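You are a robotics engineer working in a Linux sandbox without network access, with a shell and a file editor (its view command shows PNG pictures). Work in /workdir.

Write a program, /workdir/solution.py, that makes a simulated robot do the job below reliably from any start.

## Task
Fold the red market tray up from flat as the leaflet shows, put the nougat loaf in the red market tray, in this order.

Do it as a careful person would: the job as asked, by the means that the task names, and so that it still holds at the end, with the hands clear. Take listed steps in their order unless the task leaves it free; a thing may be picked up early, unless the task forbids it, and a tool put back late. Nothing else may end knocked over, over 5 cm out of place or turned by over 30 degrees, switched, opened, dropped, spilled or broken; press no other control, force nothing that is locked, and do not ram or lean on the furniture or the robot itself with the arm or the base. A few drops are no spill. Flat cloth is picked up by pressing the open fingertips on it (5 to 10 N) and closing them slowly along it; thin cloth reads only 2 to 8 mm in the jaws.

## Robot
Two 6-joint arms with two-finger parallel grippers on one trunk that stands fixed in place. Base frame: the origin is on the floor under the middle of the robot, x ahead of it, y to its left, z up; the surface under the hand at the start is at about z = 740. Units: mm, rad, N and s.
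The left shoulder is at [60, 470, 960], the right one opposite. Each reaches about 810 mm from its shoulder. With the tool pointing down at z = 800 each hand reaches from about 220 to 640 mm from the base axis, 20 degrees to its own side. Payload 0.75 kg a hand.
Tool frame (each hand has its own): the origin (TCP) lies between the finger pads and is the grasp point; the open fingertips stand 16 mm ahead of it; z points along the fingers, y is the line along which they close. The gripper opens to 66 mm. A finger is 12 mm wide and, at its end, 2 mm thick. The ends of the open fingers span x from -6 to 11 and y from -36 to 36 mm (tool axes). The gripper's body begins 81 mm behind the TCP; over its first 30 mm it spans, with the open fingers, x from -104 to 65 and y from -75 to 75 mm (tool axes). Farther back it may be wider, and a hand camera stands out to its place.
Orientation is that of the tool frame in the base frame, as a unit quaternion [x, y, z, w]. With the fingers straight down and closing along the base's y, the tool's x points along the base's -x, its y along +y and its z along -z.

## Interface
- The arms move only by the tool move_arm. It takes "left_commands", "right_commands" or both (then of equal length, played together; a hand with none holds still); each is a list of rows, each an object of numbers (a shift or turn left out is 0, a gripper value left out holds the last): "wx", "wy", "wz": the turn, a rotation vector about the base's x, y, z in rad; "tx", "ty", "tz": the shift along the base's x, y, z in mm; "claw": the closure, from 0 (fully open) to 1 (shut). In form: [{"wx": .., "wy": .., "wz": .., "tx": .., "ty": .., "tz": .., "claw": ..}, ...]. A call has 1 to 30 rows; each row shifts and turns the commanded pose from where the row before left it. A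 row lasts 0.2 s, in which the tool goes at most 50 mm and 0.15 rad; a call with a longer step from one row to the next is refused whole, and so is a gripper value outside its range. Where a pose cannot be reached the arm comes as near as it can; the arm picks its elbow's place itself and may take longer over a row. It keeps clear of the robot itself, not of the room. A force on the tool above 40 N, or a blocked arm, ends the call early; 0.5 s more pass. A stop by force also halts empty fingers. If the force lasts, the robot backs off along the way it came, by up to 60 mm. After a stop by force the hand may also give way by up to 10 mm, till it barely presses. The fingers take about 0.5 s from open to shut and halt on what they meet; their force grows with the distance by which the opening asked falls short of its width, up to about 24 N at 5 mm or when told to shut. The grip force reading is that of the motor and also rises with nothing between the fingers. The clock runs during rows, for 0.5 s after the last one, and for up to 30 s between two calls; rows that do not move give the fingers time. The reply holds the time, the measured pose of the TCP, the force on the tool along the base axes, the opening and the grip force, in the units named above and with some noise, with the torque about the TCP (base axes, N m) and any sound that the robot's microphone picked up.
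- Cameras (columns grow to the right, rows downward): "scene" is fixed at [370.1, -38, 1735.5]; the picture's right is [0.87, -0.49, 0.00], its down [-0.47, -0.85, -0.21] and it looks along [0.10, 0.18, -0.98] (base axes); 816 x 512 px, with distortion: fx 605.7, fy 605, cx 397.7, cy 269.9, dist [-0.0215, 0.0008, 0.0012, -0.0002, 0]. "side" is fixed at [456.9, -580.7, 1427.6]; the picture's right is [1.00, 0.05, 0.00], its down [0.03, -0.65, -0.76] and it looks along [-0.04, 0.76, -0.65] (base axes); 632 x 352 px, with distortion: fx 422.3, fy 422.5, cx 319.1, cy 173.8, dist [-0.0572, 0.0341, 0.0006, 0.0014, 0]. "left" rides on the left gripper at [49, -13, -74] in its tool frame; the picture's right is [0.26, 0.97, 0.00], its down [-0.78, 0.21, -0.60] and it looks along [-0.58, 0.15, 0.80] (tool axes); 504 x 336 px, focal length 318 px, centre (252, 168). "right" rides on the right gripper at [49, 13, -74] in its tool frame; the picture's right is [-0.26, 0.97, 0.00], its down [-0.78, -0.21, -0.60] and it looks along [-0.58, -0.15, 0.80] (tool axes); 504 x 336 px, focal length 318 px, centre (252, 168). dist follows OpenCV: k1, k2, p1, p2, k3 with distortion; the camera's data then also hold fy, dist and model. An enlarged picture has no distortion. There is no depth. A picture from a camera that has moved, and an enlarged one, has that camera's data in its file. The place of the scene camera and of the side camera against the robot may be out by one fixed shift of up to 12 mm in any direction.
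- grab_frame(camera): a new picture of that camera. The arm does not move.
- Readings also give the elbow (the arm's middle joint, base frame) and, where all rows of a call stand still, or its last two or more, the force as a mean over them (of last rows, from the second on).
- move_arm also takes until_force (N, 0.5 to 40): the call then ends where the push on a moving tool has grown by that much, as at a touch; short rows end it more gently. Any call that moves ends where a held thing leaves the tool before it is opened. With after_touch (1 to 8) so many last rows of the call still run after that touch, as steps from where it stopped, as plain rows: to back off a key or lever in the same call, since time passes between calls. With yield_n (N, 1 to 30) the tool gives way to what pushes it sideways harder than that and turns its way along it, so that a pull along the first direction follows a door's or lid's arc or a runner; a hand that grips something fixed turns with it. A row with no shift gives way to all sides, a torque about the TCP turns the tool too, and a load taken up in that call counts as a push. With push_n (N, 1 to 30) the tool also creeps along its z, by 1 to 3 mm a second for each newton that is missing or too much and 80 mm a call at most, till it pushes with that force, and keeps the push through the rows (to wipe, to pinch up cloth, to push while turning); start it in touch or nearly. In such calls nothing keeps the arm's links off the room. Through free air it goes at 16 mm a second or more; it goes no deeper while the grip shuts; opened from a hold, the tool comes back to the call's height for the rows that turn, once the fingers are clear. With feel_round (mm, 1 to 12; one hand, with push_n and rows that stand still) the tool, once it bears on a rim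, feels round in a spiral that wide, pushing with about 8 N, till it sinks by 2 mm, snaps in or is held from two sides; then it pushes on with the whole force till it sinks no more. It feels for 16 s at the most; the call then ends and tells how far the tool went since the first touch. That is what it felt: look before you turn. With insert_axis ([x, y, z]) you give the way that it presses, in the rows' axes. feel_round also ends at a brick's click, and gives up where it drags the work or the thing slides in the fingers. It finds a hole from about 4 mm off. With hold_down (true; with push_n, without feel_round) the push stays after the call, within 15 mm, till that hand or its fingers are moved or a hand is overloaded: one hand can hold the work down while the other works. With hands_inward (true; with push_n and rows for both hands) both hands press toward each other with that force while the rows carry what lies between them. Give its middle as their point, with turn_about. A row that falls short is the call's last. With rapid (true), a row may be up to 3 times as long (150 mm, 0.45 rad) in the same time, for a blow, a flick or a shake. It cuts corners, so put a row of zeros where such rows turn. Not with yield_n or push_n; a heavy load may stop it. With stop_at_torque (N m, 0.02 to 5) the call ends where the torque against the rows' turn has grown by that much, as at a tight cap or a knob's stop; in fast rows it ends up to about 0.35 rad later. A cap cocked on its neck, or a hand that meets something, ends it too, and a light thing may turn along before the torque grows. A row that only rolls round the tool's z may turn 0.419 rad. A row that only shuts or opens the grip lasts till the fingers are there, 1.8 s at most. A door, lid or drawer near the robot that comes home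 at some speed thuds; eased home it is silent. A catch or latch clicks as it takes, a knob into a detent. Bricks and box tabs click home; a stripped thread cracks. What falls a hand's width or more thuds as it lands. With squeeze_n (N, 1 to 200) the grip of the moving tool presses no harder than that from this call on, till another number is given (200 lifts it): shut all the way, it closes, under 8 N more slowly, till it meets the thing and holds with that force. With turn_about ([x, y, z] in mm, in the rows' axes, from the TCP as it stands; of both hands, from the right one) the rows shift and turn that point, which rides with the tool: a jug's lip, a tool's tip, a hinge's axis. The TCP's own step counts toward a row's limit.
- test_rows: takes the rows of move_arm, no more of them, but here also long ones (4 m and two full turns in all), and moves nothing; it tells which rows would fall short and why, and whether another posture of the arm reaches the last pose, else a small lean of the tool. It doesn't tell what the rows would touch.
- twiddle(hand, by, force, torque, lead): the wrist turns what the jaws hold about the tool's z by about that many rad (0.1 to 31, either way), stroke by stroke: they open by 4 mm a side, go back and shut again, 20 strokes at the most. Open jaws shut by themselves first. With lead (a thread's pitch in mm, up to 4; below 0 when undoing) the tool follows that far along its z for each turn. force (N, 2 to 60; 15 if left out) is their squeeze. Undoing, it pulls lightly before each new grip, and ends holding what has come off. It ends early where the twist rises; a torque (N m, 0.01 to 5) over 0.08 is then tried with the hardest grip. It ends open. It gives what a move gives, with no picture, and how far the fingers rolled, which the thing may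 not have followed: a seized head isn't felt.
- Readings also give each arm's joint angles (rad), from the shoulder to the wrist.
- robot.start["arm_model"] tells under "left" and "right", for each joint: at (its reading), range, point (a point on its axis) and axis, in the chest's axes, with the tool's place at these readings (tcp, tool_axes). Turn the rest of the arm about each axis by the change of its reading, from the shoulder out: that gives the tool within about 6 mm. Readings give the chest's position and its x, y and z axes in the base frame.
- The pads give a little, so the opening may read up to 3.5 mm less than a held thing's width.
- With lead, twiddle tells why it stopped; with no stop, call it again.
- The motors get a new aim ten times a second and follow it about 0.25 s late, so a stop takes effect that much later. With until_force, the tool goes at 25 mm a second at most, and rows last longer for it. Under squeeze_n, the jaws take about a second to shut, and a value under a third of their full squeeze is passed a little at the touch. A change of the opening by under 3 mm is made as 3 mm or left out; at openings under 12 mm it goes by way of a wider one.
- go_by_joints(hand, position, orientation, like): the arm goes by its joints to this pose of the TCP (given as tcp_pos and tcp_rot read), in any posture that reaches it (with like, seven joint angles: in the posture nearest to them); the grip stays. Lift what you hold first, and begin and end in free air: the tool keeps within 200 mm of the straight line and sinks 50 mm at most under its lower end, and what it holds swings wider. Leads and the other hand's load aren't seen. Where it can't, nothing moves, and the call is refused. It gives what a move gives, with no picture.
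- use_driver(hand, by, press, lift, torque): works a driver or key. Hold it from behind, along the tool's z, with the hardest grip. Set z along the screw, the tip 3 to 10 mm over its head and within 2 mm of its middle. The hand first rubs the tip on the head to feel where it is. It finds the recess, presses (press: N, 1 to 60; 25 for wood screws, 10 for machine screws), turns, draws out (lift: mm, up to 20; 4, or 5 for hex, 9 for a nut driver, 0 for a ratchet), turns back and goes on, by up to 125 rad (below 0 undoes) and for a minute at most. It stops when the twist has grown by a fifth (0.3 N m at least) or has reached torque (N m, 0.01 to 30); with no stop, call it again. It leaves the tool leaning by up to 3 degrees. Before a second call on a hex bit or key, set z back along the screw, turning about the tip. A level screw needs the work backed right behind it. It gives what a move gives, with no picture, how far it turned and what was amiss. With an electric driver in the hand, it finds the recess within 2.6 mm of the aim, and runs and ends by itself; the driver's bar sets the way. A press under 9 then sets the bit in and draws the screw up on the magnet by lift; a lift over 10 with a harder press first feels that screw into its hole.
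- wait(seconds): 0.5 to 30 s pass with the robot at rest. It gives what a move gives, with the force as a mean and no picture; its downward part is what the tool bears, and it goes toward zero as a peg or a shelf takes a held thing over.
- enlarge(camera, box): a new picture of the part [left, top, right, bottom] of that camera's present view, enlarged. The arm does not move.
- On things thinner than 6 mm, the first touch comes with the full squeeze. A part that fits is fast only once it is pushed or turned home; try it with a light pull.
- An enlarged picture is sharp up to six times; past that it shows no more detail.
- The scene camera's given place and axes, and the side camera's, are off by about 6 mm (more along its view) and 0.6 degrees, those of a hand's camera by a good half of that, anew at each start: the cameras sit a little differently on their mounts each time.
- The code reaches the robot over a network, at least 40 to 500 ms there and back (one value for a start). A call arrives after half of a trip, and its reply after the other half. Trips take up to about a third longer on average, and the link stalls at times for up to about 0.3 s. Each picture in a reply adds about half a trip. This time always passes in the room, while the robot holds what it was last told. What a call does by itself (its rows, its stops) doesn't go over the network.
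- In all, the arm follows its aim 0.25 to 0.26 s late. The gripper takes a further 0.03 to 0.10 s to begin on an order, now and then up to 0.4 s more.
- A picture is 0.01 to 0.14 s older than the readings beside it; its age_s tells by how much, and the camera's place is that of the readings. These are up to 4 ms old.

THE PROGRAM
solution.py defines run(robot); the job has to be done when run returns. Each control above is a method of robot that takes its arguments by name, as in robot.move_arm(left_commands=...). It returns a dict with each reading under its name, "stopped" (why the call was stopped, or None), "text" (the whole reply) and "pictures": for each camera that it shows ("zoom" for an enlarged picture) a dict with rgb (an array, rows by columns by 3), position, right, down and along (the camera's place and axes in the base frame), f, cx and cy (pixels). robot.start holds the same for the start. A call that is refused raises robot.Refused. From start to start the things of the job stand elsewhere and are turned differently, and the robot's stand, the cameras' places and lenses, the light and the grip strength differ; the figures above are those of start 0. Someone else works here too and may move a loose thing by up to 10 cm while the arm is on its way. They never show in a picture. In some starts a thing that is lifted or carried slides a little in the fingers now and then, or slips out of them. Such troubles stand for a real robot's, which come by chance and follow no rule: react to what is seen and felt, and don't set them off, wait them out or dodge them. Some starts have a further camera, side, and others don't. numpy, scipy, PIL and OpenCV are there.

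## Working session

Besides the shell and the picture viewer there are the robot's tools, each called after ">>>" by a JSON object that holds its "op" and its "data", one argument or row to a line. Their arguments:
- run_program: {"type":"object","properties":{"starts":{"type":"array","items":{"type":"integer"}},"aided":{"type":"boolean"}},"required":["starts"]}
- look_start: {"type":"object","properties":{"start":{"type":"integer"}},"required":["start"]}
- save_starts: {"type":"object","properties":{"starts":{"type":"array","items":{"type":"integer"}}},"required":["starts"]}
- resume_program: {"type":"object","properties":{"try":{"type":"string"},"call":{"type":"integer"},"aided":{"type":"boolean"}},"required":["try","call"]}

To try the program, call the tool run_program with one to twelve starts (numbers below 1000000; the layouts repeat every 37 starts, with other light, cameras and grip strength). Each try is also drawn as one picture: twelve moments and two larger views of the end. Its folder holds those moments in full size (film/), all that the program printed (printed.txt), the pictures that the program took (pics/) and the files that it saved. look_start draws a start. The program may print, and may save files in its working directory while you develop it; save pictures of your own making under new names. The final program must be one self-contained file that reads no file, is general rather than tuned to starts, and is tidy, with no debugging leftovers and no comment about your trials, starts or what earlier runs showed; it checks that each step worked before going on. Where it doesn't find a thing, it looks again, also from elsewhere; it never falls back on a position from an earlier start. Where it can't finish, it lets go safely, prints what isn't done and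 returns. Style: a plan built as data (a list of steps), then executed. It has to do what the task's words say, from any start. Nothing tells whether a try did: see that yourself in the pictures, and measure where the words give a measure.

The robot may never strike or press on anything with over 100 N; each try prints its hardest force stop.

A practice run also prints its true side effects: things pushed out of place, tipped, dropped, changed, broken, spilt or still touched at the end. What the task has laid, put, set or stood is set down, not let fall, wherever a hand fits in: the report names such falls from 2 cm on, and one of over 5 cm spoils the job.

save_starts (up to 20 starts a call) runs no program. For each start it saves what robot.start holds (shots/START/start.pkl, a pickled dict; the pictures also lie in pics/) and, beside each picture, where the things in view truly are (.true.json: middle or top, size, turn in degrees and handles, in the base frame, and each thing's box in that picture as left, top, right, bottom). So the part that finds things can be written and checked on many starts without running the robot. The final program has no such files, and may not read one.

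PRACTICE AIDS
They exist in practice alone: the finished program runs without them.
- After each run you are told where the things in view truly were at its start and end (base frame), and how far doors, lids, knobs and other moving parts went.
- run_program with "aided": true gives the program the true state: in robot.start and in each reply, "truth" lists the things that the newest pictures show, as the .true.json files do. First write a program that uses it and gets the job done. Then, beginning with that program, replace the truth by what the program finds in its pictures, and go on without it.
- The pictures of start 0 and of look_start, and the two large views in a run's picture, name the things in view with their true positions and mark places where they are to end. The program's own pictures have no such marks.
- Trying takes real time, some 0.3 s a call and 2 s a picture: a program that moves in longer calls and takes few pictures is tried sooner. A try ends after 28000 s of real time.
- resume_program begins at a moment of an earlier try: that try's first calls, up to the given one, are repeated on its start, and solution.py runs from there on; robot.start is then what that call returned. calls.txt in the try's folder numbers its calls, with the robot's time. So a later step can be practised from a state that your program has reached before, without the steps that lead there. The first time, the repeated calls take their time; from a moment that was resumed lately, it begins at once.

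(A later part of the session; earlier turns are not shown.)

```bash
cd /workdir && cat src/e_job.py
```

```text
# ---------------------------------------------------------------- the job

def downward(newtons):
    return vec(0, 0, -newtons)


class Scene:
    """The robot, and what it has seen of the tray and the room."""

    def __init__(self, robot):
        self.rig = Rig(robot)
        self.room = self.rig.room
        self.left, self.right = self.rig.left, self.rig.right
        self.tray = Tray([400, 100, 90] + [0] * len(CREASES))
        self.seen = self.tray.folded({})       # as it was at the last look
        self.misfit = np.inf
        self.rolled = {1: False, -1: False}     # whether the jaws got the two walls of that end together
        self.too_flat = set()           # ears that have turned out to need more folding
        self.leaning = None             # the loaf's place, if it has been left leaning on the tray's wall

    def arm_at(self, end):
        """The tray lies across the table with its end 1 on the left and its side 1 near the robot."""
        return self.left if end == 1 else self.right

    def park(self, *arms):
        self.rig.travel({arm: shift(300, 430 * arm.side, 945) @ DOWN for arm in arms}, OPEN, squeeze_n=200)

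    def views(self):
        """Pictures of the table: the whole scene, and then from the hands for as long as more are asked for."""
        yield self.rig.scene_view()
        for x, y in ((470, -250), (450, -60), (430, 100), (450, 260)):
            yield self.watch(self.left if y > 0 else self.right, vec(x, y, TABLE), 400, 35)

    def locate_blank(self):
        for view in self.views():
            blank, cover = search_tray([view], self.tray, np.arange(0, 180, 4))
            if cover > 0.5:
                doubt = np.r_[10, 10, 4, np.zeros(len(CREASES))]
                self.tray = fit_outline([view], blank, doubt, (0, 0), (8, 5, 3, 3)).tray
                return
        raise Failed("the blank is not to be seen")

    def locate_loaf(self):
        for view in self.views():
            place, contrast = find_loaf(view, LOAF_GROUND)
            if contrast > LOAF_CONTRAST:
                self.room.loaf = place
                return
        raise Failed("the loaf is not to be seen")

    def locate_loaf_at_tray(self):
        """A view from the side tells whether the loaf lies flat or leans on the wall."""
        view = self.watch(self.right, carry(self.tray.pose, vec(-70, 0, 0)), 400, 35)
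        self.park(self.left, self.right)
        self.leaning, contrast = find_loaf(view, LOAF_ON_WALL, posed=on_wall(self.tray))
        if contrast < max(LOAF_CONTRAST, find_loaf(view, LOAF_GROUND)[1]):
            self.leaning = None
            self.locate_loaf()

    def locate_leaflet(self):
        for view in self.views():
            place, quality = find_leaflet(view, self.tray)
            if quality > 0.4:
                self.room.leaflet = place
                return

    def survey(self):
        """Find the table's edge, the flat blank, the leaflet and the loaf."""
        self.room.near_edge = find_near_edge(self.rig.scene_view())
        self.locate_blank()
        self.locate_leaflet()
        self.locate_loaf()

    def viewpoints(self, arm, centre, distances):
        """Easy poses of the fingertips from which the hand's camera looks at a place, and from how far."""
        leans = np.radians(vec(0, 15, -15, 30, -30))
        yaw, roll, pitch, distance = grid(np.radians(np.arange(0, 360, 15)), leans, leans, distances).reshape(-1, 4).T
        tools = np.tile(np.eye(4), (len(yaw), 1, 1))
        tools[:, :3, :3] = spun(yaw, 2) @ spun(roll, 0) @ spun(pitch, 1) @ DOWN[:3, :3]
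        target = carry(arm.mount, distance[:, None] * vec(0, -0.13, 1))
        tools[:, :3, 3] = centre - np.einsum("nij,nj->ni", tools[:, :3, :3], target)
        tips = tools @ shift(*TIP)
        from_above = ((tools @ arm.mount)[:, 2, 2] < -0.6) & (tips[:, 2, 3] > TABLE + 65)
        easy = from_above & (arm.strain(tips[:, None], self.room) < 1)
        return tips[easy], distance[easy]

    def varied_viewpoints(self, arm, count=6):
        """Views of the blank from close by, in postures that differ as much as they can."""
        tips, distance = self.viewpoints(arm, self.tray.pose[:3, 3], np.arange(290, 500, 40))
        angles = arm.posture(tips @ shift(*-TIP))
        chosen, apart = [], np.linalg.norm(angles - angles.mean(axis=0), axis=1)
        for _ in range(count):
            chosen.append((apart / distance ** 2).argmax())
            apart = np.linalg.norm(angles[:, None] - angles[chosen], axis=2).min(axis=1)
        return tips[sorted(chosen, key=lambda i: angles[i, 5])]

    def sights_of_blank(self, arm):
        sights = []
        for tips in self.varied_viewpoints(arm):
            self.rig.travel({arm: tips})
            sights.append(sight_of(arm, self.rig.hand_view(arm), self.tray))
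        self.park(arm)
        if sights.count(None) > len(sights) / 2:
            raise Missed("the blank")
        return [sight for sight in sights if sight]

    def calibrate(self):
        """Learn from the flat blank what the joint readings and the cameras' places are off by."""
        sights = self.sights_of_blank(self.left) + self.sights_of_blank(self.right)
        place, self.misfit = calibrate([self.left, self.right], self.tray, sights)
        self.tray = self.tray.moved(place)
        self.park(self.left, self.right)
        view = self.rig.scene_view(self.tray.pose[:3, 3], 230)
        self.rig.scene_error += fit_outline([view], self.tray, 0, (10, 0.01), (60, 40, 20, 12, 8, 5, 3)).cameras[0]

    def get_ready(self):
        self.park(self.left, self.right)
        self.survey()
        self.calibrate()
        self.survey()

    def watch(self, arm, centre, distance=400, slope=50):
        """Take a picture of a place with a hand's camera, from the side of that hand."""
        options = []
        for heading, lean in product((-90, -70, -50), (slope - 28, slope - 38)):
            tool = rot_z(heading * arm.side) @ rot_y(-lean) @ DOWN
            tool[:3, 3] = centre - carry(tool @ arm.mount, vec(0, -0.15, 1) * distance)
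            options.append(Option(tool @ shift(*TIP), [tool @ shift(*TIP)]))
        self.rig.travel({arm: self.easiest(arm, options)}, OPEN, squeeze_n=200)
        return self.rig.hand_view(arm)

    def look(self, arm, *creases):
        """See where the tray is now and how it is folded; these creases have been worked on."""
        centre = self.tray.pose[:3, 3]
        views = [self.watch(arm, centre), self.rig.scene_view(centre, 250)]
        self.seen = read_tray(views, self.tray, self.seen, creases)
        self.tray = self.seen.folded({})

    def rate(self, arm, options, motions):
        """For each option and each motion of the tray, how awkward that would be: up to 1 will do."""
        crowding = {id(tray): tray for option in options for tray in option.trays}
        crowding = {key: self.crowding(tray, motions) for key, tray in crowding.items()}
        return np.array([np.max([arm.strain(motions[:, None] @ option.poses, self.room),
                                 *(crowding[id(tray)] for tray in option.trays)], axis=0) + option.handicap
                         for option in options])

    def crowding(self, tray, motions):
        return (50 - self.room.clearance(carry(motions, tray.rim()[0][::6, 1])).min(axis=1)) / 40

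    def easiest(self, arm, options):
        """The choice of the first option that is easy enough, else that of the easiest."""
        options = list(options)
        return options[np.maximum(self.rate(arm, options, np.eye(4)[None])[:, 0], 0.75).argmin()].choice

    def handier(self, options):
        return min((self.left, self.right), key=lambda arm: self.rate(arm, options, np.eye(4)[None]).min())

    def stations(self):
        """A grid of places to which the tray might be moved; only a standing wall lets it be turned."""
        yaws = (80, 90, 100) if wall_grips(self.tray) else self.tray.place[2:]
        return grid(np.arange(self.room.near_edge + 90, 480, 14), np.arange(-50, 330, 35), yaws)

    def strain_at(self, places, needs):
        """How awkward it would be with the tray at each of these places to meet all needs (arm, options)."""
        motions = on_table(places.reshape(-1, 3)) @ inverse(self.tray.pose)
        strains = [self.rate(arm, list(options), motions).min(axis=0) for arm, options in needs]
        return np.max(strains, axis=0).reshape(places.shape[:-1])

    def best_station(self, needs, later):
        """Where the tray had best be for the needs, and if possible for later ones; and the strain there."""
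        places, here = self.stations(), self.tray.place
        halfway = on_table((places + here).reshape(-1, 3) / 2) @ inverse(self.tray.pose)
        on_the_way = self.crowding(self.tray, halfway).reshape(places.shape[:-1])
        strains = np.maximum(self.strain_at(places, needs), on_the_way)
        cost = (np.maximum(strains, 0.8) + maximum_filter(strains, (3, 1, 1)) / 3
                + np.linalg.norm((places - here)[..., :2], axis=-1) / 2000 + np.abs(places[..., 2] - 90) / 200)
        if later:
            cost += np.minimum(self.strain_at(places, later), 1.2) / 2
        return places.reshape(-1, 3)[cost.argmin()], strains.flat[cost.argmin()]


class Hands(Scene):
    """Single moves of the hands."""

    def approach(self, arm, pose, opening, squeeze=200):
        """Travel to a place behind the pose, along the fingers, and go in."""
        self.rig.travel({arm: self.rig.aloft(run_up(pose))}, opening, squeeze_n=squeeze)
        self.rig.move({arm: [Way(run_up(pose))]}, free=True)
        self.rig.move({arm: [Way(pose)]}, step=12)

    def shut(self, arm, *poses):
        """Go through the poses and shut the jaws at the last; tells whether they hold card."""
        self.rig.move({arm: [*map(Way, poses), Way(poses[-1], opening=0)]}, rest=3)
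        return arm.opening > 0.4

    def release(self, arm, pose, opening):
        """Go to the pose, open the jaws there and draw the fingers off."""
        self.rig.move({arm: [Way(pose), Way(pose), Way(pose, opening=opening), Way(pose),
                             Way(pose @ shift(0, 0, -RUN_UP - 10))]})

    def withdraw(self):
        """Open both jaws where they are and take the hands away."""
        for arm in (self.right, self.left):
            self.let_up(arm, min(OPEN, arm.opening + 16))
        self.park(self.left, self.right)

    def let_up(self, arm, opening=None):
        """Take the load off the fingertips where they are, then lift them."""
        tips, arm.aim = arm.tips, arm.tool
        self.rig.move({arm: [Way(tips), Way(shift(0, 0, 3) @ tips, opening=opening), Way(shift(0, 0, 12) @ tips),
                             Way(shift(0, 0, 70) @ tips)]})

    def drag(self, arm, path):
        """Press the fingertips on the blank and pull it along bit by bit, easing off where the push grows."""
        way = path[-1, :3, 3] - path[0, :3, 3]
        pull, press, lag = 2.5 * way / (np.linalg.norm(way) + 2), 8, np.zeros(6)
        self.approach(arm, path[0], 56)
        for poses in (path[:1], *np.array_split(path[1:], len(path) // 3 + 1), path[-1:]):
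            self.rig.move({arm: [Way(displaced(pose, lag), pull + downward(press)) for pose in poses]}, step=10, rest=1)
            lag = np.clip(lag + 0.7 * difference(poses[-1], arm.tips) * (1, 1, 0, 0, 0, 1), -GIVE / 3, GIVE / 3)
            press -= max(0, arm.force[2] - 15) / 2
        self.let_up(arm)

    def take_wall(self, arm, grip):
        """Come down astride the long wall at this grip, however it leans, and shut the jaws on it."""
        walls = [inverse(grip) @ self.tray.crease(wall) @ rot_x(90 - self.tray[wall]) for wall in WALLS]
        low, high = min((carry(wall, [(0, 0, 22), (0, 0, HEIGHT)])[:, 1] for wall in walls), key=np.linalg.norm)
        self.approach(arm, grip @ shift(0, (low + high) / 2), 30 + abs(high - low))
        if not self.shut(arm, grip):
            self.release(arm, grip, 40)
            self.look(arm, *WALLS)
            raise Missed("a long wall")

    def slide(self, arm, path):
        """Take the tray by a long wall and slide it along."""
        self.take_wall(arm, path[0])
        self.rig.move({arm: [Way(shift(0, 0, 1) @ pose) for pose in path]})
        self.release(arm, path[-1], 38)

    def move_tray(self, goal):
        grips = wall_grips(self.tray)
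        options = list(along_route(grips or floor_grips(), route_to(self.tray.place, goal)))
        arm = self.handier(options)
        (self.slide if grips else self.drag)(arm, self.easiest(arm, options))
        self.tray = self.tray.moved(goal)
        self.look(arm)

    def make_room(self, list_needs, now=None):
        """Move the tray till so many of the needs, which are listed anew for each place of it, can be met."""
        for _ in range(5):
            needs = list_needs()
            here = self.strain_at(self.tray.place, needs[:now])
            if here < 0.97 and self.tray.place[0] > self.room.near_edge + 75:
                return
            goal, there = self.best_station(needs[:now], needs[now or len(needs):])
            if here < there + 0.08 and self.tray.place[0] > self.room.near_edge + 75:
                return
            self.move_tray(goal)
        raise Missed("the tray's place")


class Job(Hands):
    """The steps of the job."""

    def pinch_ear(self, arm, ear, press=13):
        """Start a flat ear: one fingertip holds the card down, the other lifts the ear's edge."""
        level, flip = self.easiest(arm, pinch_options(self.tray, ear))
        force = downward(press)
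        self.approach(arm, shift(0, 0, 10) @ level @ rot_x(3) @ flip, OPEN)
        self.rig.move({arm: [Way(level @ rot_x(3) @ flip, force * share) for share in (0, 0, 0.3, 0.6, 1)]}, step=3)
        for roll in np.arange(2.3, -1, -0.35):
            tips = level @ rot_x(roll)
            self.rig.move({arm: [Way(tips @ flip, force)]})
            if arm.moment @ level[:3, 0] > -0.01 * press:
                break
        self.rig.move({arm: [Way(tips @ flip, force, 44)]}, rest=5, squeeze_n=7)
        pivot = tips @ shift(0, arm.opening / 2, 0)
        self.rig.move({arm: [Way(pivot @ rot_x(-tilt) @ flip, force) for tilt in np.arange(0, 46, 2.5)]},
                      point=TIP + vec(0, flip[1, 1] * arm.opening / 2, 0))
        self.let_up(arm, OPEN)
        self.tray[ear] = 22
        self.too_flat.discard(ear)

    def seize(self, arm, bite):
        self.approach(arm, bite.entry, bite.opening)
        return self.shut(arm, bite.touch, bite.touch, bite.shut)

    def lift_wall(self, arm, ear):
        bite, path, place = self.easiest(arm, lift_options(self.tray, ear))
        if not self.seize(arm, bite):
            self.too_flat.add(ear)
            return self.release(arm, bite.shut, 30)
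        self.rig.move({arm: [Way(pose) for pose in path[:-2]]}, rest=12)
        self.rig.move({arm: [Way(path[-2])]}, step=15)
        self.release(arm, path[-1], 36)
        self.tray = self.tray.moved(place).folded({("wall", ear[2]): 30})

    def bend_wall(self, arm, wall):
        bite, path, place = self.easiest(arm, bend_options(self.tray, wall))
        if not self.seize(arm, bite):
            return self.release(arm, bite.shut, 30)
        self.rig.move({arm: [Way(pose) for pose in path[:-1]]}, rest=1)
        self.rig.wait(5)
        self.release(arm, path[-1], 30)
        self.tray = self.tray.moved(place).folded({wall: 72})

    def wall_needs(self, ear):
        """What is left to do to raise the wall of this ear."""
        tray, wall, needs = self.tray, ("wall", ear[2]), []
        if tray[wall] < 18:
            if tray[ear] < 13 or ear in self.too_flat:
                needs.append(pinch_options(tray, ear))
                tray = tray.folded({ear: 24})
            needs.append(lift_options(tray, ear))
            tray = tray.folded({wall: 30})
        return [(self.left, list(options)) for options in (*needs, bend_options(tray, wall))]

    def walls_up(self):
        return sum(self.tray[wall] > 71 for wall in WALLS)

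    def next_ear(self):
        """The ear by which to go on: the one furthest along, or else the first that is easy, the far wall first."""
        ears = [("ear", end, side) for side in (-1, 1) for end in (1, -1) if self.tray["wall", side] <= 71]
        needs = {ear: self.wall_needs(ear) for ear in ears}
        strains = {}
        for ear in ears:
            if len(needs[ear]) < 3:
                strains[ear] = len(needs[ear]) - 9
        for ear in ears:
            if min(strains.values(), default=9) > 0.95:
                strains[ear] = max(self.strain_at(self.stations(), [need]).min() for need in needs[ear])
        return min(strains, key=strains.get)

    def raise_wall(self):
        """Do the next thing towards a long wall: start an ear, lift the wall by it, or fold the wall."""
        ear = self.next_ear()
        wall, left_to_do = ("wall", ear[2]), len(self.wall_needs(ear))
        self.make_room(lambda: self.wall_needs(ear), 1)
        if left_to_do == 3:
            self.pinch_ear(self.left, ear)
        elif left_to_do == 2:
            self.lift_wall(self.left, ear)
        else:
            self.bend_wall(self.left, wall)
        self.look(self.left, wall, ear)

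    def end_needs(self, end):
        """All that is still to be done at an end."""
        worker, tray = self.arm_at(end), self.tray
        work = [*(tuck_options(tray, ear) for ear in self.loose_ears(end)), crease_options(tray, end),
                roll_options(tray.folded({("outer", end): 21}), end)]
        return [(self.arm_at(-end), list(hold_options(tray, end))), *((worker, list(options)) for options in work)]

    def hold(self, end):
        """Grip the near wall with the hand from the other end; gives that grip, and the one that sets it upright."""
        holder = self.arm_at(-end)
        grips = self.easiest(holder, hold_options(self.tray, end))
        self.take_wall(holder, grips[0])
        self.rig.move({holder: [Way(grips[0], downward(5))]})
        self.tray["wall", 1] = max(self.tray["wall", 1], 84)
        if self.leaning is None:
            self.look(self.arm_at(end))
        return grips

    def let_go(self, holder, grip):
        self.release(holder, grip, 26)
        self.look(holder, *WALLS)

    def loose_ears(self, end):
        return [ear for ear in ears_at(end) if self.tray[ear] < 70 or ear in self.too_flat]

    def tuck_ears(self, end):
        self.make_room(lambda: self.end_needs(end))
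        arm, (grip, _) = self.arm_at(end), self.hold(end)
        for ear in self.loose_ears(end):
            path = self.easiest(arm, tuck_options(self.tray, ear))
            self.approach(arm, path[0], 34)
            if self.shut(arm, path[0]):
                self.rig.move({arm: [Way(pose) for pose in path[1:-1]]})
                self.rig.wait(4)
                self.release(arm, path[-1], 20)
                self.tray[ear] = 85
                self.too_flat.discard(ear)
            else:
                self.release(arm, path[0], 34)
            self.look(arm, ear)
        self.let_go(self.arm_at(-end), grip)

    def reach_under(self, end, grip, way):
        """Get a fingertip under an end that lies flat, while the holder lifts the tray."""
        holder = self.arm_at(-end)
        self.rig.move({holder: [Way(grip), Way(shift(0, 0, 35) @ grip)]}, step=10)
        self.approach(self.arm_at(end), way.pose, way.opening)
        self.rig.move({holder: [Way(shift(0, 0, 15) @ grip), Way(grip), Way(grip, downward(5))]}, rest=2)

    def crease_end(self, end, grip):
        """Fold the crease between the outer wall and the top so far that it stays square."""
        arm = self.arm_at(end)
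        scoop, fold, push = self.easiest(arm, crease_options(self.tray, end))
        self.reach_under(end, grip, scoop[0])
        if self.tray["top", end] + self.tray["inner", end] < 15:
            self.rig.follow(arm, scoop[1:])
            if not self.shut(arm, fold[0]):
                self.too_flat.update(ears_at(end))      # they may have held the outer wall down
                return self.release(arm, fold[0], 30)
            self.rig.move({arm: [Way(pose) for pose in fold[1:]]}, step=8, rest=1)
            self.rig.move({arm: push[:1]}, step=8)
        for way in push[1:-2]:
            self.rig.move({arm: [way]}, step=8)
        self.rig.wait(4)
        self.rig.move({arm: push[-2:] + [Way(run_up(push[-1].pose))]}, step=15)
        self.tray = self.tray.folded({("outer", end): 12, ("top", end): 76, ("inner", end): 2})

    def squeeze_end(self, arm, low):
        """Squeeze the two walls of an end together, harder and lower down where the tabs stick on the floor."""
        for height, squeeze in ((9, 8), (9, 16), (9, 200), (4, 200), (1, 200)):
            pose = shift(0, 0, height) @ low
            self.rig.move({arm: [Way(pose, opening=14 if squeeze == 8 else 22)]}, step=4, rest=1)
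            self.rig.move({arm: [Way(pose, opening=0)]}, rest=7, squeeze_n=squeeze)
            if arm.opening < 9:
                return True
        return False

    def stroke_end(self, end, low):
        """Stroke the two walls of an end downwards, which draws the inner one home: its two tabs then click."""
        arm, high = self.arm_at(end), shift(0, 0, 9) @ low
        for squeeze in (8, 12, 16):
            if self.rig.clicks < 2 + 2 * self.end_closed(-end):
                self.rig.move({arm: [Way(high, opening=0)]}, rest=7, squeeze_n=squeeze)
                self.rig.move({arm: [Way(low, downward(1.3 * squeeze))]}, step=2, rest=3)
                self.rig.move({arm: [Way(low), Way(low, opening=14)]}, rest=3)
                self.rig.move({arm: [Way(high)]}, step=4)

    def roll_end(self, end, grip, upright):
        arm, holder = self.arm_at(end), self.arm_at(-end)
        ways, shut = self.easiest(arm, roll_options(self.tray, end))
        if self.tray["outer", end] < 18:
            self.reach_under(end, grip, ways[0])
        else:
            self.approach(arm, ways[0].pose, OPEN)
        self.rig.follow(arm, ways[1:3])
        self.rig.move({holder: [Way(upright, downward(5))]}, rest=2)
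        self.rig.follow(arm, ways[3:])
        self.rolled[end] = self.squeeze_end(arm, shut)
        if self.rolled[end]:
            self.stroke_end(end, shut)
        self.release(arm, shift(0, 0, 9) @ shut, 20 if self.rolled[end] else 45)
        angles = (89, 86, 94) if self.rolled[end] else (55, 48, 65)
        self.tray = self.tray.folded(dict(zip(flap(end) + ears_at(end) + WALLS, (*angles, 90, 90, 89, 84))))

    def close_end(self, end):
        if self.loose_ears(end) and not self.end_creased(end):
            self.tuck_ears(end)
        self.make_room(lambda: self.end_needs(end))
        arm, (grip, upright) = self.arm_at(end), self.hold(end)
        if not self.end_creased(end):
            self.crease_end(end, grip)
            self.look(arm, *flap(end))
        if self.end_creased(end):
            self.roll_end(end, grip, upright)
            self.look(arm, *flap(end), *WALLS)
            grip = upright
        self.let_go(self.arm_at(-end), grip)

    def end_creased(self, end):
        return self.tray["top", end] + self.tray["inner", end] > 35

    def end_closed(self, end):
        return self.rolled[end] and self.tray["outer", end] > 78

    def reach_for_loaf(self, place, grip, posed=on_table):
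        """Take a last look at the loaf from just above it, come down and shut the jaws; gives its place."""
        arm, self.room.loaf = self.right, None
        self.rig.travel({arm: posed(place) @ above_loaf(grip)}, OPEN)
        self.rig.move({arm: [Way(posed(place) @ above_loaf(grip))]}, free=True)
        seen, contrast = find_loaf(self.rig.hand_view(arm), around(place, 12, 3), 0.3, posed)
        if contrast < LOAF_CONTRAST / 2.5 or np.abs(seen - place).max() > 10:      # the hand shades it
            raise Missed("the loaf")
        self.rig.move({arm: [Way(posed(seen) @ pose) for pose in (above_loaf(grip), grip)]}, step=12)
        self.grip_loaf(posed(seen) @ grip)
        return seen

    def grip_loaf(self, pose):
        self.rig.move({self.right: [Way(pose, opening=0)]}, rest=7, squeeze_n=LOAF_SQUEEZE)
        self.check_grip()

    def check_grip(self):
        if not LOAF[1] - 13 < self.right.opening < LOAF[1] + 3:
            self.leave_loaf()
            raise Missed("the loaf")

    def leave_loaf(self):
        arm = self.right
        tips, arm.aim = arm.tips, arm.tool
        ways = [Way(tips), Way(tips, opening=62), Way(tips), Way(tips), Way(shift(0, 0, 70) @ tips)]
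        self.rig.move({arm: ways}, step=15)

    def slide_loaf(self, goal):
        arm, place, self.room.loaf = self.right, self.loaf_towards(goal[2]), None
        grip = inverse(on_table(place)) @ self.easiest(arm, along_route(loaf_grips(), route_to(place, goal)))[0]
        path = on_table(route_to(self.reach_for_loaf(place, grip), goal)) @ grip
        self.rig.move({arm: [Way(pose, downward(-2)) for pose in path]}, rest=2)
        self.leave_loaf()

    def loaf_towards(self, yaw):
        """The loaf's place, with the yaw as near to this one as its symmetry allows."""
        return vec(*self.room.loaf[:2], yaw + wrap(self.room.loaf[2] - yaw, 180))

    def loaf_aside(self):
        outline = np.r_[LOAF_CORNERS, (LOAF_CORNERS + np.roll(LOAF_CORNERS, 1, axis=0)) / 2]
        x, y, _ = carry(on_table(self.room.loaf), outline).T
        return np.all((y < -222) | (y < -160) & (x > 530))

    def move_loaf(self, goal):
        self.room.tray = self.tray.place if self.end_closed(-1) else None
        try:
            self.slide_loaf(goal)
        finally:
            self.room.tray = None
            self.park(self.left, self.right)
            self.locate_loaf()

    def clear_loaf(self):
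        """Slide the loaf to the right, out of the way of the tray."""
        self.move_loaf(vec(545, -262, 0))

    def square_walls(self):
        """Set the long walls upright; the ears in the closed ends hold them there."""
        for wall in WALLS:
            if self.tray[wall] < 86:
                options = list(square_options(self.tray, wall))
                arm = self.handier(options)
                grip, upright = self.easiest(arm, options)
                self.take_wall(arm, grip)
                self.rig.move({arm: [Way(upright)]}, rest=6)
                self.release(arm, upright, 20)
                self.tray[wall] = 89
                self.look(arm, wall)

    def seat_tabs(self):
        """Till all four tabs have clicked, press on the top of each end; close one again that has sprung open."""
        for end in (1, -1):
            arm = self.arm_at(end)
            if self.rig.clicks < 4:
                self.look(arm, *flap(end))
                if self.end_closed(end):
                    self.press_top(arm, end)
                else:
                    self.close_end(end)

    def press_top(self, arm, end):
        top, clicks = self.easiest(arm, top_options(self.tray, end)), self.rig.clicks
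        self.approach(arm, shift(0, 0, 6) @ top, 30)
        for newtons in (2, 4, 6, 8, 10):
            if self.rig.clicks < clicks + 2:
                self.rig.move({arm: [Way(top, downward(newtons))]}, step=3, rest=3)
        self.let_up(arm)
        self.look(arm)

    def loaf_needs(self):
        poses = self.tray.pose @ np.r_[[shift(LOAF_WAITS) @ LEFT_END_GRIP], SEESAW[::3] @ RIGHT_END_GRIP,
                                       [SEESAW[-1] @ RIGHT_END_GRIP]]
        return [(self.left, list(hold_options(self.tray, -1))), (self.right, [Option(None, poses)])]

    def lean_loaf(self):
        """Lean the loaf on the wall by its left end and take it by its right end."""
        place = self.reach_for_loaf(self.loaf_towards(self.tray.place[2]), LEFT_END_GRIP)
        path = leaning_path(place, self.tray) @ LEFT_END_GRIP
        self.rig.move({self.right: [Way(pose, LOAF_SHARE) for pose in path]}, step=8, rest=2)
        self.check_grip()
        grip = self.tray.pose @ SEESAW[0] @ RIGHT_END_GRIP
        self.rig.move({self.right: [Way(path[-1], opening=OPEN), *map(Way, [path[-1]] * 3), Way(grip)]}, step=15)
        self.grip_loaf(grip)

    def walk_loaf_in(self):
        if self.leaning is None:
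            self.lean_loaf()
            seesaw = SEESAW[1:]
        else:
            posed = on_wall(self.tray)
            start = inverse(self.tray.pose) @ posed(self.reach_for_loaf(self.leaning, RIGHT_END_GRIP, posed))
            seesaw = SEESAW[SEESAW[:, 0, 3] > start[0, 3] + 3]
        path = self.tray.pose @ seesaw @ RIGHT_END_GRIP
        ways = [Way(pose, LOAF_SHARE) for pose in path] + [Way(path[-1], downward(1))]
        self.rig.move({self.right: ways}, step=8, rest=2)
        self.leave_loaf()

    def loaf_in_tray(self):
        """The loaf's x, y and yaw in the tray's frame."""
        place = self.loaf_towards(self.tray.place[2])
        return vec(*carry(inverse(self.tray.pose), on_table(place)[:3, 3])[:2], place[2] - self.tray.place[2])

    def loaf_is_in(self):
        return self.leaning is None and np.all(np.abs(self.loaf_in_tray()) < (22, 28, 20))

    def put_loaf(self):
        """Slide the loaf up to the tray's right end or, if it is there, walk it in."""
        if self.leaning is None and np.any(np.abs(self.loaf_in_tray() - (LOAF_WAITS, 0, 0)) > (20, 30, 15)):
            return self.move_loaf(vec(*carry(self.tray.pose, vec(LOAF_WAITS, 0, 0))[:2], self.tray.place[2]))
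        _, grip = self.hold(-1)
        try:
            self.walk_loaf_in()
        finally:
            self.release(self.left, grip, 20)
            self.locate_loaf_at_tray()

    def place_tray(self):
        self.make_room(self.loaf_needs)

    def tray_in_reach(self):
        return self.strain_at(self.tray.place, self.loaf_needs()) < 1.05
```

View /workdir/dev/a.png

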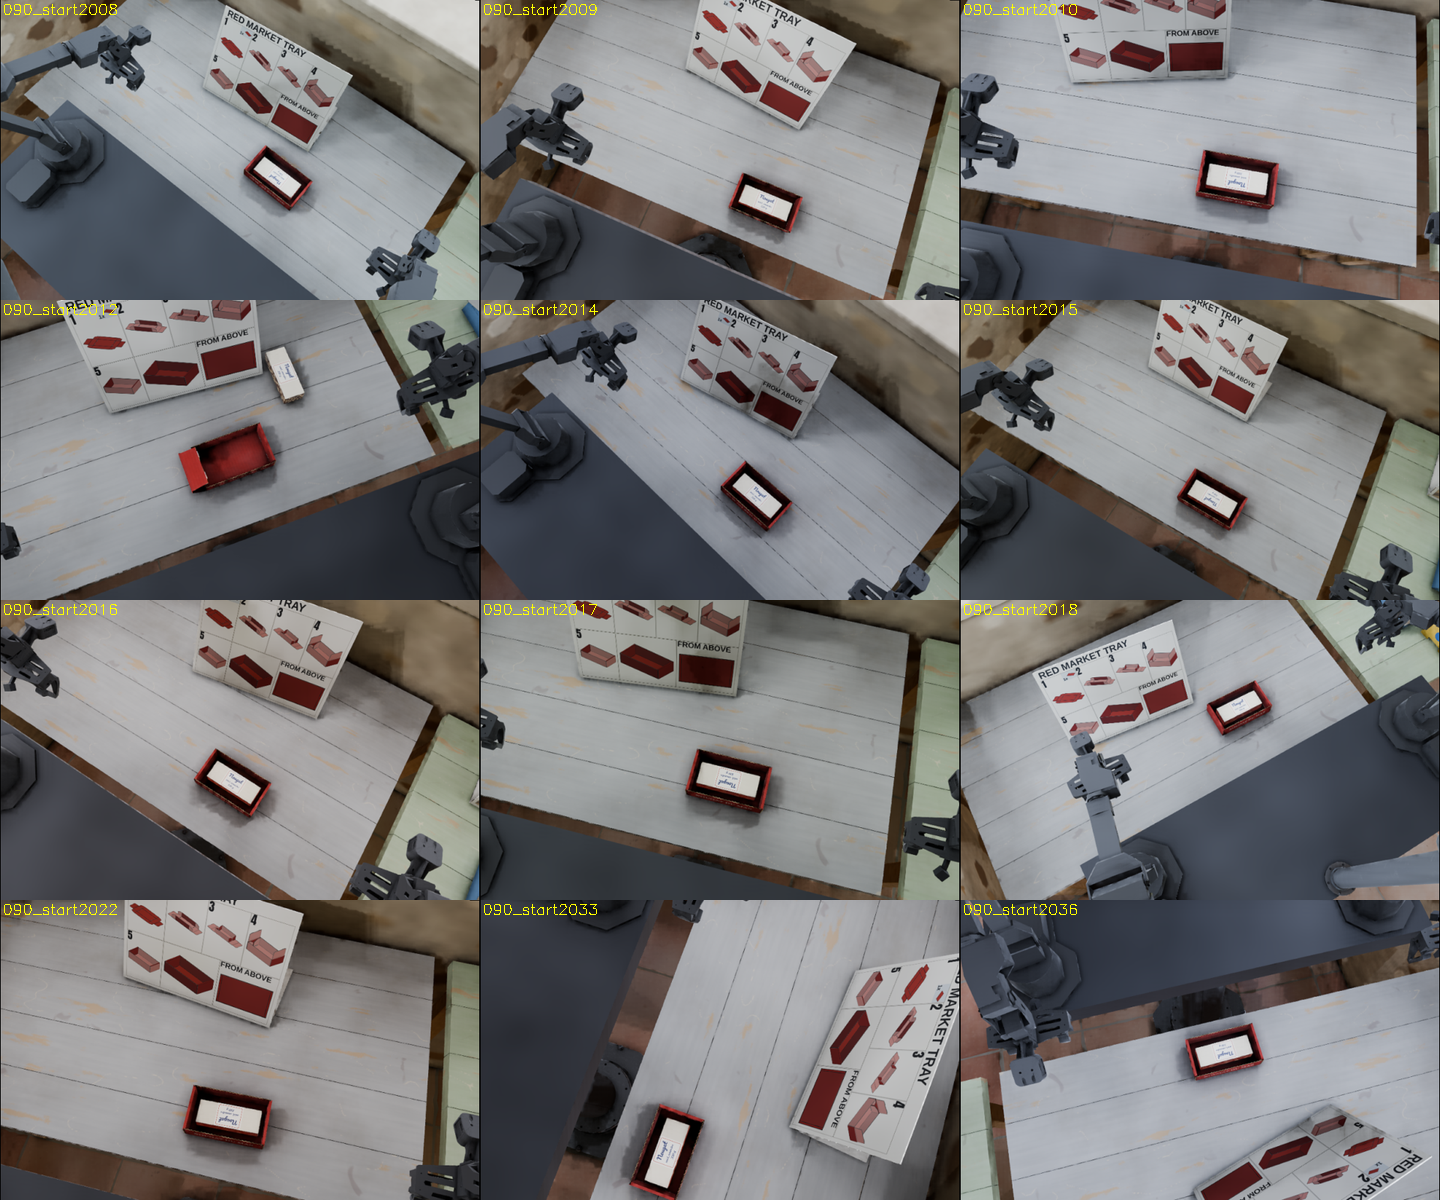

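```bash
cd /workdir && cat src/f_plan.py src/z_run.py; cat runs/090_start2012/printed.txt; ls runs/090_start2012/pics | grep png | tr '\n' ' '; cat dev/mk.py; cat dev/mont.py
```

```text
# ---------------------------------------------------------------- the plan

Step = namedtuple("Step", "name do done tries")

PLAN = [
    Step("find the blank and the loaf", Job.get_ready, lambda job: job.misfit < 3, 3),
    Step("move the loaf out of the way", Job.clear_loaf, Job.loaf_aside, 4),
    Step("raise the first long wall", Job.raise_wall, lambda job: job.walls_up() >= 1, 10),
    Step("raise the second long wall", Job.raise_wall, lambda job: job.walls_up() == 2, 10),
    Step("turn in the right ears", lambda job: job.tuck_ears(-1), lambda job: not job.loose_ears(-1), 3),
    Step("turn in the left ears", lambda job: job.tuck_ears(1), lambda job: not job.loose_ears(1), 3),
    Step("close the left end", lambda job: job.close_end(1), lambda job: job.end_closed(1), 4),
    Step("close the right end", lambda job: job.close_end(-1), lambda job: job.end_closed(-1), 4),
    Step("set the long walls upright", Job.square_walls, lambda job: min(job.tray[wall] for wall in WALLS) > 85, 2),
    Step("press the tabs home", Job.seat_tabs, lambda job: job.rig.clicks >= 4, 3),
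    Step("bring the tray within reach of both hands", Job.place_tray, Job.tray_in_reach, 2),
    Step("put the loaf in the tray", Job.put_loaf, Job.loaf_is_in, 8),
]


def carry_out(job, step):
    for _ in range(step.tries):
        if step.done(job):
            return
        try:
            step.do(job)
        except Missed as missed:
            print(f"{step.name}: missed {missed}")
    if not step.done(job):
        raise Failed("it did not work")


def run(robot):
    job = Job(robot)
    for number, step in enumerate(PLAN):
        try:
            carry_out(job, step)
        except (Failed, ValueError, robot.Refused) as trouble:
            print(f"Could not {step.name}: {trouble}.")
            print("Not done:", "; ".join(later.name for later in PLAN[number:]))
            return job.withdraw()
    print("The tray is folded and the loaf lies in it.")
close the right end: missed a long wall
close the right end: missed a long wall
close the right end: missed a long wall
Could not close the right end: it did not work.
Not done: close the right end; set the long walls upright; press the tabs home; bring the tray within reach of both hands; put the loaf in the tray
000_left.png 000_right.png 000_scene.png 000_side.png 003_zoom.png 004_zoom.png 005_zoom.png 006_zoom.png 010_left.png 014_left.png 018_left.png 022_left.png 025_left.png 029_left.png 039_right.png 043_right.png 046_right.png 049_right.png 052_right.png 055_right.png 060_zoom.png 061_zoom.png 063_zoom.png 064_zoom.png 065_zoom.png 069_right.png 078_zoom.png 097_left.png 098_zoom.png 113_left.png 114_zoom.png 126_left.png 127_zoom.png 140_left.png 141_zoom.png 156_left.png 157_zoom.png 173_left.png 174_zoom.png 185_left.png 186_zoom.png 197_left.png 198_zoom.png 209_left.png 210_zoom.png 222_left.png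 223_zoom.png 231_left.png 232_zoom.png 241_right.png 242_zoom.png 254_right.png 255_zoom.png 266_right.png 267_zoom.png 272_left.png 273_zoom.png 281_left.png 282_zoom.png 291_left.png 292_zoom.png 304_left.png 305_zoom.png 316_left.png 317_zoom.png 321_right.png 322_zoom.png 330_left.png 331_zoom.png 353_left.png 354_zoom.png 394_left.png 395_zoom.png 399_right.png 400_zoom.png 409_left.png 410_zoom.png 418_right.png 419_zoom.png 442_right.png 443_zoom.png 488_right.png 489_zoom.png 494_left.png 495_zoom.png 504_left.png 505_zoom.png 515_left.png 516_zoom.png 525_left.png 526_zoom.png """mk.py 'code of run' [RUN STATE]"""
import sys,glob,pickle,zlib,base64,re,os,numpy as np
open('/workdir/solution.py','w').write('def run(robot): pass\n')
os.chdir('/workdir'); src=''.join(open(f).read() for f in sorted(glob.glob('src/[a-y]_*.py')))+open('dev/dbg.py').read(); st='STATE=None\n'
if len(sys.argv)>2:
    d=sorted(glob.glob('runs/'+sys.argv[2]+'/'+sys.argv[3]+'.state') or glob.glob('runs/'+sys.argv[2]+'*/'+sys.argv[3]+'.state'))[-1]; k=int(re.search(r'start(\d+)',d).group(1)); s0=pickle.load(open(f'shots/{k}/start.pkl','rb'))
    for c in s0['pictures'].values(): c['rgb']=c['rgb'].shape
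    s=open(d).read(); st='inf=np.inf\nSTATE='+s+'\nSTART0='+repr(base64.b64encode(zlib.compress(pickle.dumps(s0))))+'\n'; print(d,eval(s,dict(inf=0,np=np))['calls'])
a=sys.argv[1]
body=open('dev/'+a+'.py').read() if os.path.exists('dev/'+a+'.py') else 'def run(robot):\n    global CHEAT\n    job=begin(robot); '+a+'\n'
out=src+st+body; compile(out,'s','exec'); open('solution.py','w').write(out)
"""mont.py RUN SUBSTRING COLS WIDTH [slice] -> dev/a.png"""
import sys,glob,numpy as np,cv2
from PIL import Image
d=sorted(glob.glob('/workdir/runs/'+(sys.argv[1] if sys.argv[1]!='-' else '')+'*/'))[-1]
fs=[f for f in sorted(glob.glob(d+'pics/*.png')) if any(s in f.split('/')[-1] for s in sys.argv[2].split(','))]
if len(sys.argv)>5: fs=eval('fs['+sys.argv[5]+']')
cols,W=int(sys.argv[3]),int(sys.argv[4]); H=W*2//3; ims=[]
for f in fs:
    im=Image.open(f).convert('RGB'); k=min(W/im.width,H/im.height); c=Image.new('RGB',(W,H)); c.paste(im.resize((int(im.width*k),int(im.height*k)),Image.LANCZOS)); a=np.array(c)
    cv2.putText(a,f.split('/')[-1][:-4],(2,14),0,.5,(255,255,0),1); ims.append(a)
while len(ims)%cols: ims.append(ims[0]*0)
Image.fromarray(np.vstack([np.hstack(ims[k:k+cols]) for k in range(0,len(ims),cols)])).save('/workdir/dev/a.png'); print(d,len(fs))
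```

```bash
cd /workdir && python3 dev/mont.py 090_start2012 left,right 4 400 -12: ; grep -n -i "click" runs/090_start2012/calls.txt | head; sed -n 350,400p runs/090_start2012/calls.txt | cut -c1-200
```

```text
/workdir/runs/090_start2012/ 12
350 1003.5 s enlarge
351 1008.7 s move_arm
352 1010.0 s move_arm
353 1011.6 s move_arm
354 1013.6 s move_arm
355 1016.6 s move_arm
356 1018.8 s move_arm
357 1023.1 s move_arm
358 1023.3 s grab_frame
359 1023.8 s enlarge
360 1032.0 s move_arm
361 1037.7 s move_arm
362 1039.2 s move_arm
363 1040.8 s move_arm
364 1042.8 s move_arm
365 1043.8 s move_arm
366 1047.2 s move_arm
367 1047.5 s grab_frame
368 1047.9 s enlarge
369 1051.0 s move_arm
370 1057.8 s move_arm
371 1059.1 s move_arm
372 1060.8 s move_arm
373 1062.6 s move_arm
374 1064.4 s move_arm
375 1065.3 s move_arm
376 1066.8 s move_arm
377 1068.0 s move_arm
378 1070.0 s move_arm
379 1074.4 s move_arm
380 1076.1 s move_arm
381 1077.6 s move_arm
382 1079.0 s move_arm
383 1080.4 s move_arm
384 1082.1 s move_arm
385 1083.6 s move_arm
386 1084.6 s move_arm
387 1089.3 s wait
388 1091.5 s move_arm
389 1097.2 s move_arm
390 1097.4 s grab_frame
391 1097.8 s enlarge
392 1102.5 s move_arm
393 1109.2 s move_arm
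394 1110.6 s move_arm
395 1112.3 s move_arm
396 1114.0 s move_arm
397 1115.2 s move_arm
398 1116.2 s move_arm
399 1117.2 s move_arm
400 1118.7 s move_arm
```

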